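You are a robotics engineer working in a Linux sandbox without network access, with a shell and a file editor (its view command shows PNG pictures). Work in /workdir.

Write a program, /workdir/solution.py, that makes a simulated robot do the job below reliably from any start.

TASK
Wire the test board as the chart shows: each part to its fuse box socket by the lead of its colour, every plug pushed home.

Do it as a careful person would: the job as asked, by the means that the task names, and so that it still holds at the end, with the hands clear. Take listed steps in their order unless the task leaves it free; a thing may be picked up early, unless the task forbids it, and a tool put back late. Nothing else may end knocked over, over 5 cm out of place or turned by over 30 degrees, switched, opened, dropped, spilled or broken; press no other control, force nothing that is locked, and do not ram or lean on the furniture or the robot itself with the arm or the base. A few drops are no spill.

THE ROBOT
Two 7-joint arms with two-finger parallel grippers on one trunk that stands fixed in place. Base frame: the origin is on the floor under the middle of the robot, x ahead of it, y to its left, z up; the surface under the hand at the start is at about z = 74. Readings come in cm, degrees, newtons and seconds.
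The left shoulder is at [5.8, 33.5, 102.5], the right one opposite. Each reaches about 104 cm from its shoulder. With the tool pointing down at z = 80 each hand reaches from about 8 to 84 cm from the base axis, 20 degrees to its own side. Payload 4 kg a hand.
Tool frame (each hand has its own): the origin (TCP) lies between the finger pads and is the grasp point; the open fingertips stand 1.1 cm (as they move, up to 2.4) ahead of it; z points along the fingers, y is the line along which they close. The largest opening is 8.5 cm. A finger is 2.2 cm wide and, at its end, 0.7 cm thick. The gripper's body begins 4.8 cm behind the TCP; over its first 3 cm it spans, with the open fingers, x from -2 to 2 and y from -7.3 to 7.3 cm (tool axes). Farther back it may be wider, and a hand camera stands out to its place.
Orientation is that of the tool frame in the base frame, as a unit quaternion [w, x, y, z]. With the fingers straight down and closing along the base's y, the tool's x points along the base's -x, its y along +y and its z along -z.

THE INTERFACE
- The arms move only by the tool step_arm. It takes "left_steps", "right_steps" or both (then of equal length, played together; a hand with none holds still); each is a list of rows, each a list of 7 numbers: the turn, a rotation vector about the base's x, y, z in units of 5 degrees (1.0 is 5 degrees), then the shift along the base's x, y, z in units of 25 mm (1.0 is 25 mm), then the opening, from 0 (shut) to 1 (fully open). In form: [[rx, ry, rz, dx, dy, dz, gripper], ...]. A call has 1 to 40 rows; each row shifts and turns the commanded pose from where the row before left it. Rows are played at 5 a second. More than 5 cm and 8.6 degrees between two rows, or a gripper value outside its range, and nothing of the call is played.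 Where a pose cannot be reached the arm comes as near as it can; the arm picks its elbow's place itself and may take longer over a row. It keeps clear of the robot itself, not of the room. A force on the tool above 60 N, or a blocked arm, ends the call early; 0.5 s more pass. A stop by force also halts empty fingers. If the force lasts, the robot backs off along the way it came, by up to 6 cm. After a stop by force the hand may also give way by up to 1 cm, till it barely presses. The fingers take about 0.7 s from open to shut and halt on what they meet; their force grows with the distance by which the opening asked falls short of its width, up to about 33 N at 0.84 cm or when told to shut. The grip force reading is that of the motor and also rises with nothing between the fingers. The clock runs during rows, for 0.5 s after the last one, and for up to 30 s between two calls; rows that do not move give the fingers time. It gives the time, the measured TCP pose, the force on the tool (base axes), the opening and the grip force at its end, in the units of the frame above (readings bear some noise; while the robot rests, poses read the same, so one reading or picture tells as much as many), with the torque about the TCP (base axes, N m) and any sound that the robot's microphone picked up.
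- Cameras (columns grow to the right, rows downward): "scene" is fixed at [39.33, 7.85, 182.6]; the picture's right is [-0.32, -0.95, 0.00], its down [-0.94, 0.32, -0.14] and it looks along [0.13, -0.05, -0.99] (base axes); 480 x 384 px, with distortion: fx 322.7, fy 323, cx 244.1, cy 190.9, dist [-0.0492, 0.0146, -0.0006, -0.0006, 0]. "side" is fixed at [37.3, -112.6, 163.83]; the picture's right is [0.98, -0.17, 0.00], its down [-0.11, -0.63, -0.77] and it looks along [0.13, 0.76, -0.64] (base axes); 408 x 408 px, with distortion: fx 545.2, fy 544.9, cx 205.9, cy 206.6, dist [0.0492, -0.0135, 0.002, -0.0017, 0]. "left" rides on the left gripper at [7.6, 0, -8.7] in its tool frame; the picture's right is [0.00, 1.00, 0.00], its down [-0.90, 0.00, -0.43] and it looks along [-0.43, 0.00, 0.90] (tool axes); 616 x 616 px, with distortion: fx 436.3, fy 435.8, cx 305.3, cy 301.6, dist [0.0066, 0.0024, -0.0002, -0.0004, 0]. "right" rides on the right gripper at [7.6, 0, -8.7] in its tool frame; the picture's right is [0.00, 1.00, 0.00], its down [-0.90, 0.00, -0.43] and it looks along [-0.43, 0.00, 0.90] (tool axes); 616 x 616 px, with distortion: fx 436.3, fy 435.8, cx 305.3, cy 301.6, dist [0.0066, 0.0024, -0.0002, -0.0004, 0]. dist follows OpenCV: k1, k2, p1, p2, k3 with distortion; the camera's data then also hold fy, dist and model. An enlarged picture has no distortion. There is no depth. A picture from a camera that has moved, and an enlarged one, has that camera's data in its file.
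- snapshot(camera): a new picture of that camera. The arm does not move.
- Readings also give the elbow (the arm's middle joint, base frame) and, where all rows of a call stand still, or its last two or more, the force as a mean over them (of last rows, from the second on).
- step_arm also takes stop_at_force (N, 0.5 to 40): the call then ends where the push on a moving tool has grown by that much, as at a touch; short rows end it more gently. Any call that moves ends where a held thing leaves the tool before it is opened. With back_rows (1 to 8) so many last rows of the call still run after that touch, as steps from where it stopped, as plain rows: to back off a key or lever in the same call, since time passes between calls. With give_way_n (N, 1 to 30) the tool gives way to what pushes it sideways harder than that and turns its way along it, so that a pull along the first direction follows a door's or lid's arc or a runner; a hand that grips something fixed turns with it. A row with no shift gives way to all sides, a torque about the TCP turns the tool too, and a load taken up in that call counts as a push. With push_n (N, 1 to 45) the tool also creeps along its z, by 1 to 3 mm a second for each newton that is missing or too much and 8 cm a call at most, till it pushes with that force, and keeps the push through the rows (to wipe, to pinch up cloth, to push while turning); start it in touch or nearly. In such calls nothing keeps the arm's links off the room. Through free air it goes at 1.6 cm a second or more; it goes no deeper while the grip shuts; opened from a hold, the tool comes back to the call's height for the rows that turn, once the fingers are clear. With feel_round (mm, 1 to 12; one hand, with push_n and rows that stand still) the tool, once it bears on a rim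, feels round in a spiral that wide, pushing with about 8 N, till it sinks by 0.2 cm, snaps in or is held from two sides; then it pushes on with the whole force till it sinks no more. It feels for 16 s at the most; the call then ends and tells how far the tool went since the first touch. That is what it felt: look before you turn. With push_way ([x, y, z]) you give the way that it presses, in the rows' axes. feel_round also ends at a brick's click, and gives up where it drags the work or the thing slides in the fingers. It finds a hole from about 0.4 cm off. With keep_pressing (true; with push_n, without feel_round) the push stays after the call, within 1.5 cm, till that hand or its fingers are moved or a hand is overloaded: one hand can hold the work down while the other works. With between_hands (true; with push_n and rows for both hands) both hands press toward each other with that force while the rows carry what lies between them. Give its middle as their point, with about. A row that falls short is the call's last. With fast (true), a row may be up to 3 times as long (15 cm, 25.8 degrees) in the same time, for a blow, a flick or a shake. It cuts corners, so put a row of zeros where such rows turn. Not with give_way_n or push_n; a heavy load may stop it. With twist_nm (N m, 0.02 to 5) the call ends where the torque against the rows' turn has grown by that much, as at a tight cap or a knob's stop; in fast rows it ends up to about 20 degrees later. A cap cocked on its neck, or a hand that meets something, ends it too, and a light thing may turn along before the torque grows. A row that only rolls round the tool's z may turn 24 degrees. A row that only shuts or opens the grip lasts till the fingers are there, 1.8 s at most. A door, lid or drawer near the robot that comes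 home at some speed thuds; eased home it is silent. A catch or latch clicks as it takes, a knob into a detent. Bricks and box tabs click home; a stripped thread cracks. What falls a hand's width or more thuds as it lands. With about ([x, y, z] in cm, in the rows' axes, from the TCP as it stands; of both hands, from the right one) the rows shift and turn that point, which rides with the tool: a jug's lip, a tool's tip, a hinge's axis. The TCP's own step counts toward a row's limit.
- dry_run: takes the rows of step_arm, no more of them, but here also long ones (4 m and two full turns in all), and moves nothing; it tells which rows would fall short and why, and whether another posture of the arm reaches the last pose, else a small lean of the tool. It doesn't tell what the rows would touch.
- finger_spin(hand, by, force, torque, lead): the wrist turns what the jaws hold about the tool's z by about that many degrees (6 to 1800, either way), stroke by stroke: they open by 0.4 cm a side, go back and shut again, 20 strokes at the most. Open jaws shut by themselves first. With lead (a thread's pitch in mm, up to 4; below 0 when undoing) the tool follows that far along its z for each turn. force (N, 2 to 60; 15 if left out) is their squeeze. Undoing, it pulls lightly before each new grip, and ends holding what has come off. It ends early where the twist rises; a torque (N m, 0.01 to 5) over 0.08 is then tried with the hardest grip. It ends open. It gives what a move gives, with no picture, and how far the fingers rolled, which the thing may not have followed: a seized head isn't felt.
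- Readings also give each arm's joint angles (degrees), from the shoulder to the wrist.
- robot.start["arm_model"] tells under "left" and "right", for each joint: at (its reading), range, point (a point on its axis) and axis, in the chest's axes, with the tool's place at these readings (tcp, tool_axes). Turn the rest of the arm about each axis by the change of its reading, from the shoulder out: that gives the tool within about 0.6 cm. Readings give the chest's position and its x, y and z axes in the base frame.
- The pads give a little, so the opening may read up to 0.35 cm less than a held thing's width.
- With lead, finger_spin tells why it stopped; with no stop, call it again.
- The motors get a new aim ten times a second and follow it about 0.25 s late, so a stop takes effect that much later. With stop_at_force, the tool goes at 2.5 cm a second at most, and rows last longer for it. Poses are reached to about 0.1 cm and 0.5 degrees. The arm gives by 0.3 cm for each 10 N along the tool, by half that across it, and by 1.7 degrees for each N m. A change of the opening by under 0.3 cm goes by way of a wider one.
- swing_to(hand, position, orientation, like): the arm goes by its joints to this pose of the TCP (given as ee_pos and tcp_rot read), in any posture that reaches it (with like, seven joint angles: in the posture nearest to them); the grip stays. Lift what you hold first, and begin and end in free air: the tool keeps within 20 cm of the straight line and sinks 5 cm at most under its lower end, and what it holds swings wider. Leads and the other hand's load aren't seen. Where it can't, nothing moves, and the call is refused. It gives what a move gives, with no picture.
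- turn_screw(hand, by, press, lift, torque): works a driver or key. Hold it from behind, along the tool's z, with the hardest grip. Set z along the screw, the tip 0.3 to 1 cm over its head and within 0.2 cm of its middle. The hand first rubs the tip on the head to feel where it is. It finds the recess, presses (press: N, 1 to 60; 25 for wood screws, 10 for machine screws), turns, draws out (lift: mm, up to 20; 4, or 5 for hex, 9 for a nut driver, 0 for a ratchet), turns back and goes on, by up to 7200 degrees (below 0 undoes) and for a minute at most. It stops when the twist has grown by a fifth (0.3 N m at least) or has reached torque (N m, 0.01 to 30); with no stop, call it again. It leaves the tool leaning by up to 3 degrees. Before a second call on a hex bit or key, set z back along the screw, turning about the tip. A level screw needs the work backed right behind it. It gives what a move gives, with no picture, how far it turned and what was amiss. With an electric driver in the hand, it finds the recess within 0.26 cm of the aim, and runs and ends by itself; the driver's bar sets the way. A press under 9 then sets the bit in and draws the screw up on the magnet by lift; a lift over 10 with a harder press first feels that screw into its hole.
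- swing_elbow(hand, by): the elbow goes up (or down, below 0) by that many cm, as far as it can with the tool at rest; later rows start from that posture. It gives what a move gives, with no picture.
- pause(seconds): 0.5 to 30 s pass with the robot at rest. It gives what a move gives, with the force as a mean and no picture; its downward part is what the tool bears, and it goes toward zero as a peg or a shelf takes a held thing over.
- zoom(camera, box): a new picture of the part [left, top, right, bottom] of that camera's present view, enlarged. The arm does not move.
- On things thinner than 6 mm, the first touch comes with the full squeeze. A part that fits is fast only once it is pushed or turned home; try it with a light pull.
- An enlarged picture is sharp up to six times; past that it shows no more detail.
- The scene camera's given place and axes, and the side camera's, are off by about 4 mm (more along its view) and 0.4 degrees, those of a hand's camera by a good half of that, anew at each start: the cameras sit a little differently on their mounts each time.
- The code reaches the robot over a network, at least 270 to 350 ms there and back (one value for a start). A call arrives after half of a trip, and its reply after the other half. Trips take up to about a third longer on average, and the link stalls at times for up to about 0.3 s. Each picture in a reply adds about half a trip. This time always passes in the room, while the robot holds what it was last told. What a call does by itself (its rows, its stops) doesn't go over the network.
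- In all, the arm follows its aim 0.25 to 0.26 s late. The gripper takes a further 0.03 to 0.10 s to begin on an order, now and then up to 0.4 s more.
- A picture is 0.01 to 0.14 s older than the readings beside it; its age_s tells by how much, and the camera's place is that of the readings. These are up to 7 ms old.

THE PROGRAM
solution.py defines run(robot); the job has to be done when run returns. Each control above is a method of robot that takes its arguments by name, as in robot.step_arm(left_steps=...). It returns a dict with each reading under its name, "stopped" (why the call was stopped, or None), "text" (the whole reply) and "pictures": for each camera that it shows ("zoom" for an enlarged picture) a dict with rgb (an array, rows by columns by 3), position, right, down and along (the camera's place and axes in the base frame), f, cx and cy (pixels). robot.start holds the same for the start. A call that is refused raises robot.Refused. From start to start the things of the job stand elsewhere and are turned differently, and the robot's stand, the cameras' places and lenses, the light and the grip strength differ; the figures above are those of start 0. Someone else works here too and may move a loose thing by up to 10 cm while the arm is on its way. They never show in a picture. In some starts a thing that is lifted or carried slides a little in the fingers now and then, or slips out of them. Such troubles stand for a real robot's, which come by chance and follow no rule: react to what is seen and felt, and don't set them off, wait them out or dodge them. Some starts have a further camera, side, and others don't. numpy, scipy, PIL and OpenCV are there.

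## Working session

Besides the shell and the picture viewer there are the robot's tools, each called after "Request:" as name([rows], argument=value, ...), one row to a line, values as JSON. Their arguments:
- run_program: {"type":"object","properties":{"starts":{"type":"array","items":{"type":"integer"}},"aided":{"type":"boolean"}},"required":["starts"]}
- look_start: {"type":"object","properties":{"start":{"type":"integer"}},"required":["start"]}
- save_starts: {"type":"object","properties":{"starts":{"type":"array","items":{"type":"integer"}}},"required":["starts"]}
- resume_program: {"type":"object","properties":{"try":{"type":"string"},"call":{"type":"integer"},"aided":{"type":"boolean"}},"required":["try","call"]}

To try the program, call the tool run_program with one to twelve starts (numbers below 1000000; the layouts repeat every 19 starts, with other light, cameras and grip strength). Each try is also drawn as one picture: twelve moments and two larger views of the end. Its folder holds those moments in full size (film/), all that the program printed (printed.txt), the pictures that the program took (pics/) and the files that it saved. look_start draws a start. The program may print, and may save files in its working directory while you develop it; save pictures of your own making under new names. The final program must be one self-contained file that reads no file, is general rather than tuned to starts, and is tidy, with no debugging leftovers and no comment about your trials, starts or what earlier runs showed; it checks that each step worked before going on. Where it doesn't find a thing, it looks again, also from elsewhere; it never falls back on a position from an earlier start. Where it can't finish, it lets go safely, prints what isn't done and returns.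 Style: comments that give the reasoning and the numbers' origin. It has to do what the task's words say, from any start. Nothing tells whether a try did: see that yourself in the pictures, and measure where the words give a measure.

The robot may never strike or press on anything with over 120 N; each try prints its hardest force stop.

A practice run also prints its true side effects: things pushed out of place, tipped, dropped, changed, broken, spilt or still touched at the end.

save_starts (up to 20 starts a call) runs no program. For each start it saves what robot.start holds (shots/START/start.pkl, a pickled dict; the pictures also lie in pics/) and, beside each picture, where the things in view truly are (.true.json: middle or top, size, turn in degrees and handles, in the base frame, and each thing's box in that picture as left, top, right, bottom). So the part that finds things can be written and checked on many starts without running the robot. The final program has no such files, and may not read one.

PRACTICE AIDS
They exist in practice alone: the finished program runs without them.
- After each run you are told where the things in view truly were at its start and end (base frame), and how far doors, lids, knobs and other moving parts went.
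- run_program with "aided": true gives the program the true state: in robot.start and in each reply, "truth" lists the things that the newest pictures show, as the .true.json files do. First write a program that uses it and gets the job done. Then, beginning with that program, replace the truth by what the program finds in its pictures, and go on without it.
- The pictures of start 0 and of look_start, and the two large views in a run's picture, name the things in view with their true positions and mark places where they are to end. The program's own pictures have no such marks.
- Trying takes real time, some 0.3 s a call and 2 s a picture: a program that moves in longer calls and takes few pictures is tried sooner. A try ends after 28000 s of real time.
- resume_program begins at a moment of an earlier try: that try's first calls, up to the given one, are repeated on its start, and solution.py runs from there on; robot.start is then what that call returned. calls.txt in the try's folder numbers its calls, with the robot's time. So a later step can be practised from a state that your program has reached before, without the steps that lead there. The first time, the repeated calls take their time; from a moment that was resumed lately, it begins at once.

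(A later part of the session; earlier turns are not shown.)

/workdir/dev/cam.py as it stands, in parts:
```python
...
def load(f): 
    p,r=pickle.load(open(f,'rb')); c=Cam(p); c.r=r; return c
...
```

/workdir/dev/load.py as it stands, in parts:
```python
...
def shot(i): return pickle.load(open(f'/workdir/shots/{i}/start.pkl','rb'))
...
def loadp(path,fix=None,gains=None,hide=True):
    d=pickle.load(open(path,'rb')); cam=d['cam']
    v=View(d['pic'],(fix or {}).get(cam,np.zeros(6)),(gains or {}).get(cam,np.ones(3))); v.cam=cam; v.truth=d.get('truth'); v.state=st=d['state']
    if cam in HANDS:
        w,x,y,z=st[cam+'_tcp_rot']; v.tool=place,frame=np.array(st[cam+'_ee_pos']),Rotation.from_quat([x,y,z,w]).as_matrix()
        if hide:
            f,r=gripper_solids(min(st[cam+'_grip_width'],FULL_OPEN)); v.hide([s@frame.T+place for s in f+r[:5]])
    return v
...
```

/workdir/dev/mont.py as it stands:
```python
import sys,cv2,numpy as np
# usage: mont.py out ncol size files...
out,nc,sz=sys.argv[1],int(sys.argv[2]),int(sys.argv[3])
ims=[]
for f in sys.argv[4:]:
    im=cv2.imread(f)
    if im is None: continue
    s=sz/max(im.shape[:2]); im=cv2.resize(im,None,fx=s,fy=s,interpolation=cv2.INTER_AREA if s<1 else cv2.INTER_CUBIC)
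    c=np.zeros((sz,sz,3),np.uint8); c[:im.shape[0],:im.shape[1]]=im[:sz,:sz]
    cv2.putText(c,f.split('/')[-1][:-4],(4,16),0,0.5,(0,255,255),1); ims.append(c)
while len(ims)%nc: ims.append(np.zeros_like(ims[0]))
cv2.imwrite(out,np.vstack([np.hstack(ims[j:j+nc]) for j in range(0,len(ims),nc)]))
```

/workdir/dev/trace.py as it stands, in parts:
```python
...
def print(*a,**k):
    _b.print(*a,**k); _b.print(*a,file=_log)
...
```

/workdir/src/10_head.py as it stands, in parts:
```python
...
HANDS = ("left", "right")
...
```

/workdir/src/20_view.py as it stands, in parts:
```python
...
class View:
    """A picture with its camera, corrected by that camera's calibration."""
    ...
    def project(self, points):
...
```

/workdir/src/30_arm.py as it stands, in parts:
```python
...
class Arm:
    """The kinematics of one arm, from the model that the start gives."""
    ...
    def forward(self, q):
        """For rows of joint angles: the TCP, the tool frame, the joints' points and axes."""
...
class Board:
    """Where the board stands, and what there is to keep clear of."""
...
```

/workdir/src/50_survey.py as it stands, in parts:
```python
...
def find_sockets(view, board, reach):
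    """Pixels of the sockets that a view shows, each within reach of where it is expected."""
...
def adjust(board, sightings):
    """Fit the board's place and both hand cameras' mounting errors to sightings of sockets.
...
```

```bash
cd /workdir && cat > /tmp/t7.py <<'EOF'
exec(open('/workdir/dev/load.py').read())
np.set_printoptions(precision=3)
for s in (10,15):
    st=shot(s)
    for h in HANDS:
        v=View(st['pictures'][h]); w,x,y,z=st[h+'_tcp_rot']; R=Rotation.from_quat([x,y,z,w]).as_matrix(); M=v.axes@R
        print(s,h,'start',st[h+'_tcp_rot'],(v.place-st[h+'_ee_pos'])@R, M.ravel())
        arm=Arm(st,h)
        for f in sorted(glob.glob(f'/workdir/runs/008_start{s}/p*.pkl')):
            v=loadp(f)
            if v.cam!=h: continue
            p,R=v.tool; Rc=v.axes.T@M
            pf,Rf=[a[0] for a in arm.forward(np.radians([v.state[h+'_joint angles']]))[:2]]
            print('   ',v.state[h+'_tcp_rot'],(v.place-p)@R,'rot diff deg',np.degrees(Rotation.from_matrix(Rc@R.T).as_rotvec()),'pos diff base',v.place-Rc@[7.6,0,-8.7]-p,'fk',pf-p)
print({k:x for k,x in v.picture.items() if k!='rgb'})
EOF
python3 /tmp/t7.py
```

```text
10 left start [0.0, 0.0, 1.0, 0.0] [ 7.61  0.01 -8.79] [ 0.002  1.     0.    -0.903  0.002 -0.43  -0.43   0.001  0.903]
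    [-0.085, -0.298, 0.95, -0.029] [ 7.63   0.043 -8.787] rot diff deg [ 0.032  0.019 -0.055] pos diff base [-0.037  0.028  0.091] fk [-0.003 -0.007  0.021]
    [-0.033, 0.001, 0.999, -0.001] [ 7.635 -0.003 -8.765] rot diff deg [-0.009 -0.086  0.042] pos diff base [-0.017  0.002  0.078] fk [-0.059 -0.045  0.041]
    [0.299, 0.001, 0.954, 0.001] [ 7.554  0.033 -8.843] rot diff deg [ 0.05   0.093 -0.099] pos diff base [-0.049  0.016  0.126] fk [-0.015  0.011  0.056]
    [0.236, 0.517, 0.809, -0.151] [ 7.539 -0.053 -8.736] rot diff deg [-0.017 -0.09   0.069] pos diff base [-0.018 -0.046  0.074] fk [-0.013 -0.019 -0.002]
    [-0.092, 0.001, 0.996, -0.002] [ 7.663  0.028 -8.806] rot diff deg [-0.037 -0.068  0.026] pos diff base [-0.031  0.025  0.122] fk [-0.079  0.023  0.043]
    [-0.09, 0.003, 0.996, -0.001] [ 7.597  0.04  -8.78 ] rot diff deg [-0.078  0.019  0.023] pos diff base [0.014 0.029 0.077] fk [ 0.034 -0.014  0.049]
10 right start [0.0, 0.0, 1.0, 0.0] [ 7.67 -0.2  -8.78] [ 0.002  1.    -0.    -0.902  0.001 -0.431 -0.431  0.001  0.902]
    [-0.088, 0.301, 0.949, 0.028] [ 7.533 -0.234 -8.825] rot diff deg [ 0.041  0.013 -0.04 ] pos diff base [-0.066 -0.238  0.107] fk [-0.001  0.036 -0.   ]
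    [-0.03, -0.001, 1.0, -0.001] [ 7.651 -0.183 -8.787] rot diff deg [-0.055  0.027 -0.165] pos diff base [-0.049 -0.212  0.086] fk [-0.003  0.041  0.043]
    [0.296, 0.001, 0.955, 0.0] [ 7.584 -0.21  -8.814] rot diff deg [ 0.027  0.152 -0.013] pos diff base [-0.059 -0.21   0.074] fk [-0.017  0.002  0.01 ]
    [0.235, -0.515, 0.81, 0.152] [ 7.724  0.015 -8.848] rot diff deg [ 0.001  0.069 -0.075] pos diff base [-0.083 -0.167  0.053] fk [-0.007  0.044  0.031]
    [0.296, -0.066, 0.953, 0.02] [ 7.62  -0.154 -8.806] rot diff deg [-0.051  0.151  0.046] pos diff base [-0.063 -0.157  0.045] fk [-0.011 -0.032 -0.041]
    [-0.092, 0.001, 0.996, -0.002] [ 7.729 -0.192 -8.833] rot diff deg [ 0.022  0.028 -0.117] pos diff base [-0.107 -0.199  0.153] fk [-0.018  0.037  0.046]
    [-0.092, -0.002, 0.996, -0.002] [ 7.692 -0.17  -8.738] rot diff deg [ 0.045 -0.038 -0.071] pos diff base [-0.075 -0.17   0.058] fk [-0.02   0.023 -0.042]
15 left start [0.0, -0.001, 1.0, 0.0] [ 7.49  -0.025 -8.76 ] [ 0.     1.     0.    -0.902  0.    -0.431 -0.431 -0.     0.902]
    [-0.087, -0.299, 0.95, -0.027] [ 7.569 -0.032 -8.803] rot diff deg [-0.057 -0.015  0.131] pos diff base [0.054 0.003 0.093] fk [-0.071 -0.038  0.017]
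    [-0.03, -0.002, 1.0, 0.001] [ 7.532 -0.033 -8.814] rot diff deg [-0.012  0.168  0.022] pos diff base [ 0.048 -0.032  0.089] fk [-0.062  0.068  0.009]
    [0.296, -0.001, 0.955, 0.002] [ 7.463  0.024 -8.744] rot diff deg [-0.05   0.067  0.055] pos diff base [0.086 0.031 0.101] fk [ 0.006  0.037 -0.006]
    [0.24, 0.516, 0.809, -0.149] [ 7.464  0.061 -8.761] rot diff deg [0.039 0.093 0.003] pos diff base [ 0.085 -0.046  0.111] fk [-0.056  0.025 -0.027]
    [-0.091, 0.001, 0.996, 0.002] [ 7.587  0.024 -8.78 ] rot diff deg [-0.085  0.066  0.123] pos diff base [0.016 0.021 0.07 ] fk [-0.038  0.065 -0.02 ]
    [-0.092, -0.001, 0.996, 0.0] [ 7.594 -0.006 -8.767] rot diff deg [-0.091 -0.028 -0.017] pos diff base [ 0.023 -0.024  0.067] fk [-0.052  0.025 -0.012]
15 right start [0.0, 0.0, 1.0, 0.0] [ 7.39  0.11 -8.78] [ 0.002  1.     0.    -0.903  0.002 -0.43  -0.43   0.     0.903]
    [-0.088, 0.299, 0.95, 0.029] [ 7.512  0.169 -8.785] rot diff deg [-0.071 -0.06  -0.118] pos diff base [0.185 0.058 0.077] fk [-0.012  0.017 -0.033]
    [-0.031, 0.0, 1.0, -0.001] [ 7.399  0.112 -8.799] rot diff deg [-0.011  0.072 -0.08 ] pos diff base [0.195 0.101 0.078] fk [-0.04   0.026 -0.024]
    [0.297, 0.0, 0.955, 0.0] [ 7.395  0.09  -8.674] rot diff deg [ 0.071 -0.026 -0.001] pos diff base [0.184 0.094 0.1  ] fk [-0.019  0.073  0.082]
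    [0.235, -0.515, 0.81, 0.151] [ 7.371 -0.104 -8.657] rot diff deg [-0.007  0.069 -0.011] pos diff base [0.184 0.151 0.079] fk [0.002 0.022 0.013]
    [0.298, -0.064, 0.952, 0.019] [ 7.417  0.108 -8.7  ] rot diff deg [0.07  0.132 0.03 ] pos diff base [0.128 0.138 0.081] fk [-0.077  0.127  0.041]
    [-0.093, 0.0, 0.996, -0.001] [ 7.419  0.121 -8.809] rot diff deg [ 0.034  0.051 -0.113] pos diff base [0.189 0.115 0.069] fk [-0.01  -0.034  0.003]
    [-0.093, 0.001, 0.996, -0.001] [ 7.387  0.108 -8.856] rot diff deg [ 0.037  0.021 -0.052] pos diff base [0.234 0.109 0.112] fk [-0.019  0.006 -0.013]
{'position': array([ 25.34,  24.81, 182.49]), 'right': array([-0.834, -0.551,  0.   ]), 'down': array([-0.529,  0.801, -0.281]), 'along': array([ 0.155, -0.235, -0.96 ]), 'f': 720.5, 'cx': 158.7, 'cy': 307.3, 'age_s': 0.087}
```

```bash
cd /workdir && cat > /tmp/t8.py <<'EOF'
exec(open('/workdir/dev/load.py').read())
spread=np.tile([0.004]*3+[0.25]*3,2)
runs={'007_start1':(57,0.03,74.07,.005),'007_start11':(46.87,9.89,73.9,0),'007_start17':(67.04,-4.85,74.15,.005),'007_start2':(51.91,-9.84,74.1,0),'008_start10':(56.8,-10.1,73.9,0),'008_start15':(52,0,74.1,0),'008_start8':(52,-4.9,74,0)}
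for s,b in runs.items():
    b=Board(*b); fix={}
    fs=sorted(glob.glob(f'/workdir/runs/{s}/p*.pkl'))[1:9]
    for reach in (1.5,.4):
        vs=[loadp(f,fix) for f in fs]
        found=[(v.cam,v.picture,find_sockets(v,b,reach)) for v in vs]
        b,fix,miss=adjust(b,found)
    off={h:np.mean([np.array(v.picture['position'])-v.tool[1]@[7.6,0,-8.74]-v.tool[0] for v in vs if v.cam==h],0) for h in HANDS}
    print(s,'joint miss %.2f'%miss)
    for h in HANDS:
        def res(v):
            P=Board(*v[:4]).sockets
            return np.concatenate([v[4:]/spread[:6]]+[((View(p,v[4:]).project(P[list(f)])-list(f.values()))/0.2).ravel() for hh,p,f in found if hh==h])
        f=least_squares(res,np.r_[b.origin,b.yaw,np.zeros(6)],x_scale='jac',loss='soft_l1'); sd=np.sqrt(np.diag(np.linalg.inv(f.jac.T@f.jac)))
        k=np.r_[1,1,1,57.3,[57.3]*3,1,1,1]
        print('   ',h[0],(f.x*k)[:4],(f.x*k)[4:],'miss %.2f'%(np.median(np.abs(f.fun))*.2),'cam-tcp',off[h],'board in tcp frame',f.x[:3]-off[h])
print(sd*k)
EOF
python3 /tmp/t8.py
```

```text
007_start1 joint miss 0.15
    l [56.92 -0.01 74.02 -0.03] [ 0.03  0.1   0.1  -0.07  0.06 -0.39] miss 0.07 cam-tcp [ 0.04 -0.02  0.04] board in tcp frame [56.88  0.01 73.98]
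    r [57.03  0.05 74.05  0.2 ] [-0.12 -0.24  0.22 -0.02  0.01  0.32] miss 0.08 cam-tcp [0.18 0.03 0.02] board in tcp frame [56.85  0.02 74.03]
007_start11 joint miss 0.25
    l [46.94  9.98 74.01  0.16] [-0.04 -0.02  0.08  0.03 -0.08  0.02] miss 0.12 cam-tcp [-0.01 -0.01  0.05] board in tcp frame [46.95  9.99 73.95]
    r [46.86  9.82 73.97  0.11] [-0.03 -0.03  0.05 -0.08 -0.19  0.4 ] miss 0.05 cam-tcp [-0.02 -0.18  0.05] board in tcp frame [46.87 10.   73.92]
007_start17 joint miss 0.17
    l [66.94 -4.97 74.04 -0.07] [-0.01 -0.14  0.02  0.05 -0.03  0.05] miss 0.09 cam-tcp [ 0.08 -0.    0.05] board in tcp frame [66.86 -4.97 73.98]
    r [67.07 -4.81 74.03  0.09] [ 0.07 -0.18  0.06  0.08 -0.06  0.07] miss 0.06 cam-tcp [0.2  0.15 0.07] board in tcp frame [66.87 -4.95 73.97]
007_start2 joint miss 0.22
    l [51.91 -9.95 73.95 -0.02] [ 0.07  0.14 -0.21 -0.18 -0.32  0.12] miss 0.07 cam-tcp [0.04 0.04 0.04] board in tcp frame [51.86 -9.99 73.92]
    r [51.86 -9.78 74.02  0.08] [ 0.03  0.12  0.02  0.09  0.01 -0.09] miss 0.05 cam-tcp [0.01 0.14 0.03] board in tcp frame [51.85 -9.92 73.99]
008_start10 joint miss 0.29
    l [56.88 -9.98 74.07  0.13] [ 0.27 -0.31  0.02 -0.16 -0.19  0.29] miss 0.07 cam-tcp [-0.03 -0.    0.05] board in tcp frame [56.91 -9.97 74.02]
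    r [ 56.77 -10.19  74.     0.17] [-0.2  -0.09  0.04  0.25 -0.06 -0.15] miss 0.09 cam-tcp [-0.06 -0.19  0.05] board in tcp frame [ 56.83 -10.    73.94]
008_start15 joint miss 0.24
    l [51.95  0.01 74.1   0.05] [ 0.02 -0.21 -0.09 -0.16  0.16 -0.2 ] miss 0.12 cam-tcp [ 0.08 -0.02  0.07] board in tcp frame [51.87  0.03 74.02]
    r [52.06  0.12 73.97 -0.04] [ 0.    0.32 -0.02  0.08 -0.23  0.23] miss 0.04 cam-tcp [0.2  0.11 0.05] board in tcp frame [51.86  0.   73.93]
008_start8 joint miss 0.18
    l [51.94 -4.97 73.99  0.08] [-0.11  0.24 -0.08  0.21  0.14 -0.24] miss 0.05 cam-tcp [ 0.07 -0.02  0.04] board in tcp frame [51.87 -4.95 73.95]
    r [52.03 -4.9  74.02  0.04] [-0.12  0.19  0.02 -0.06  0.09  0.11] miss 0.09 cam-tcp [0.17 0.06 0.03] board in tcp frame [51.86 -4.96 73.99]
[0.01 0.01 0.02 0.06 0.03 0.03 0.06 0.01 0.03 0.01]
```

Request:
save_starts(starts=[20,41,62,83,104,125,146,167,188,209,230,251])

```text
shots/20: start.pkl, pics/000_scene.true.json, pics/000_right.true.json, pics/000_left.true.json, pics/000_side.true.json
shots/41: start.pkl, pics/000_scene.true.json, pics/000_right.true.json, pics/000_left.true.json, pics/000_side.true.json
shots/62: start.pkl, pics/000_scene.true.json, pics/000_right.true.json, pics/000_left.true.json, pics/000_side.true.json
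shots/83: start.pkl, pics/000_scene.true.json, pics/000_right.true.json, pics/000_left.true.json, pics/000_side.true.json
shots/104: start.pkl, pics/000_scene.true.json, pics/000_right.true.json, pics/000_left.true.json, pics/000_side.true.json
shots/125: start.pkl, pics/000_scene.true.json, pics/000_right.true.json, pics/000_left.true.json, pics/000_side.true.json
shots/146: start.pkl, pics/000_scene.true.json, pics/000_right.true.json, pics/000_left.true.json, pics/000_side.true.json
shots/167: start.pkl, pics/000_scene.true.json, pics/000_right.true.json, pics/000_left.true.json, pics/000_side.true.json
shots/188: start.pkl, pics/000_scene.true.json, pics/000_right.true.json, pics/000_left.true.json, pics/000_side.true.json
shots/209: start.pkl, pics/000_scene.true.json, pics/000_right.true.json, pics/000_left.true.json, pics/000_side.true.json
shots/230: start.pkl, pics/000_scene.true.json, pics/000_right.true.json, pics/000_left.true.json, pics/000_side.true.json
shots/251: start.pkl, pics/000_scene.true.json, pics/000_right.true.json, pics/000_left.true.json, pics/000_side.true.json
```

```bash
cd /workdir && cat > /tmp/t9.py <<'EOF'
exec(open('/workdir/dev/load.py').read())
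import os
np.set_printoptions(precision=3)
A=[];y=[];keys={}
for f in sorted(glob.glob('/workdir/runs/00[78]*/p*.pkl')):
    v=loadp(f,hide=False)
    if v.cam not in HANDS: continue
    k=keys.setdefault((os.path.dirname(f),v.cam),len(keys)); row=np.zeros((3,45)); row[:,:3]=v.tool[1]; row[:,3+3*k:6+3*k]=np.eye(3); A.append(row); y.append(v.place-v.tool[0])
A=np.vstack(A);y=np.concatenate(y); x=np.linalg.lstsq(A,y,rcond=None)[0]; print(x[:3],(A@x-y).std(), x[3:].reshape(-1,3).mean(0))
for s in sorted(map(int,os.listdir('/workdir/shots'))):
    if s<19: continue
    st=shot(s); out=[]
    for h in HANDS:
        v=View(st['pictures'][h]); w,x,y,z=st[h+'_tcp_rot']; R=Rotation.from_quat([x,y,z,w]).as_matrix(); M=v.axes@R
        out+=[(v.place-st[h+'_ee_pos'])@R, M[2,0].round(3), v.focal[0], v.rgb.shape[0]]
    print(s,*out,list(st['pictures']), st['pictures']['scene']['position'])
EOF
python3 /tmp/t9.py
```

```text
[ 7.573  0.004 -8.676] 0.02441163650611808 [0.034 0.006 0.098]
20 [ 7.51  0.03 -8.81] -0.43 436.3 616 [ 7.56  0.21 -8.77] -0.43 436.3 616 ['scene', 'right', 'left', 'side'] [ 32.09   6.98 185.79]
41 [ 7.57  0.01 -8.8 ] -0.432 436.3 616 [ 7.783  0.064 -8.776] -0.432 436.3 616 ['scene', 'right', 'left', 'side'] [ 75.37  17.09 181.22]
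62 [ 7.55  -0.005 -8.79 ] -0.43 436.3 616 [ 7.47  0.07 -8.74] -0.43 436.3 616 ['scene', 'right', 'left', 'side'] [ 29.34  17.18 183.9 ]
83 [ 7.612 -0.03  -8.805] -0.43 436.3 616 [ 7.64 -0.23 -8.79] -0.431 436.3 616 ['scene', 'right', 'left', 'side'] [ 13.41  -9.88 178.84]
104 [ 7.57 -0.01 -8.77] -0.431 436.3 616 [ 7.47 -0.08 -8.76] -0.43 436.3 616 ['scene', 'right', 'left', 'side'] [ -3.33  -0.96 214.99]
125 [ 7.56 -0.04 -8.79] -0.43 436.3 616 [ 7.41 -0.07 -8.74] -0.431 436.3 616 ['scene', 'right', 'left', 'side'] [  0.11   7.51 213.95]
146 [ 7.533 -0.035 -8.795] -0.428 436.3 616 [ 7.37  0.02 -8.74] -0.429 436.3 616 ['scene', 'right', 'left', 'side'] [ 55.71  -5.54 186.  ]
167 [ 7.53 -0.01 -8.75] -0.431 436.3 616 [ 7.413  0.06  -8.755] -0.43 436.3 616 ['scene', 'right', 'left', 'side'] [ 31.22  -0.38 186.86]
188 [ 7.58   0.025 -8.76 ] -0.43 436.3 616 [ 7.672  0.02  -8.775] -0.429 436.3 616 ['scene', 'right', 'left', 'side'] [ 50.34  -4.45 183.68]
209 [ 7.5  -0.03 -8.77] -0.431 436.3 616 [ 7.5   0.1  -8.73] -0.431 436.3 616 ['scene', 'right', 'left', 'side'] [ 25.63  15.21 177.48]
230 [ 7.54  0.01 -8.77] -0.431 436.3 616 [ 7.56  0.17 -8.75] -0.432 436.3 616 ['scene', 'right', 'left', 'side'] [  4.92  -0.42 181.04]
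251 [ 7.582  0.025 -8.785] -0.431 436.3 616 [ 7.64  0.1  -8.77] -0.431 436.3 616 ['scene', 'right', 'left', 'side'] [ 74.   -27.02 180.41]
```

```bash
cd /workdir && ls runs/00[345]_start0/pics/*.png | tr '\n' ' '; python3 dev/mont.py v/m.png 4 380 $(ls runs/003_start0/pics/*zoom*.png | head -4) $(ls runs/005_start0/pics/*zoom*.png | head -4)
```

```text
runs/003_start0/pics/000_left.png runs/003_start0/pics/000_right.png runs/003_start0/pics/000_scene.png runs/003_start0/pics/000_side.png runs/003_start0/pics/006_right.png runs/003_start0/pics/007_side.png runs/003_start0/pics/008_left.png runs/003_start0/pics/012_right.png runs/003_start0/pics/013_side.png runs/003_start0/pics/014_left.png runs/003_start0/pics/017_right.png runs/003_start0/pics/018_side.png runs/003_start0/pics/021_right.png runs/003_start0/pics/022_side.png runs/003_start0/pics/024_right.png runs/003_start0/pics/025_side.png runs/003_start0/pics/026_left.png runs/003_start0/pics/029_right.png runs/003_start0/pics/030_side.png runs/003_start0/pics/032_right.png runs/003_start0/pics/033_side.png runs/003_start0/pics/034_left.png runs/004_start0/pics/034_zoom.png runs/004_start0/pics/041_zoom.png runs/004_start0/pics/047_zoom.png runs/004_start0/pics/055_zoom.png runs/004_start0/pics/056_left.png runs/004_start0/pics/059_left.png runs/004_start0/pics/062_right.png runs/004_start0/pics/063_zoom.png runs/004_start0/pics/065_zoom.png runs/005_start0/pics/043_zoom.png runs/005_start0/pics/057_zoom.png runs/005_start0/pics/063_zoom.png runs/005_start0/pics/070_zoom.png runs/005_start0/pics/077_zoom.png runs/005_start0/pics/083_zoom.png runs/005_start0/pics/090_zoom.png runs/005_start0/pics/096_zoom.png runs/005_start0/pics/102_zoom.png runs/005_start0/pics/109_zoom.png runs/005_start0/pics/115_zoom.png ls: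 cannot access 'runs/003_start0/pics/*zoom*.png': No such file or directory
```

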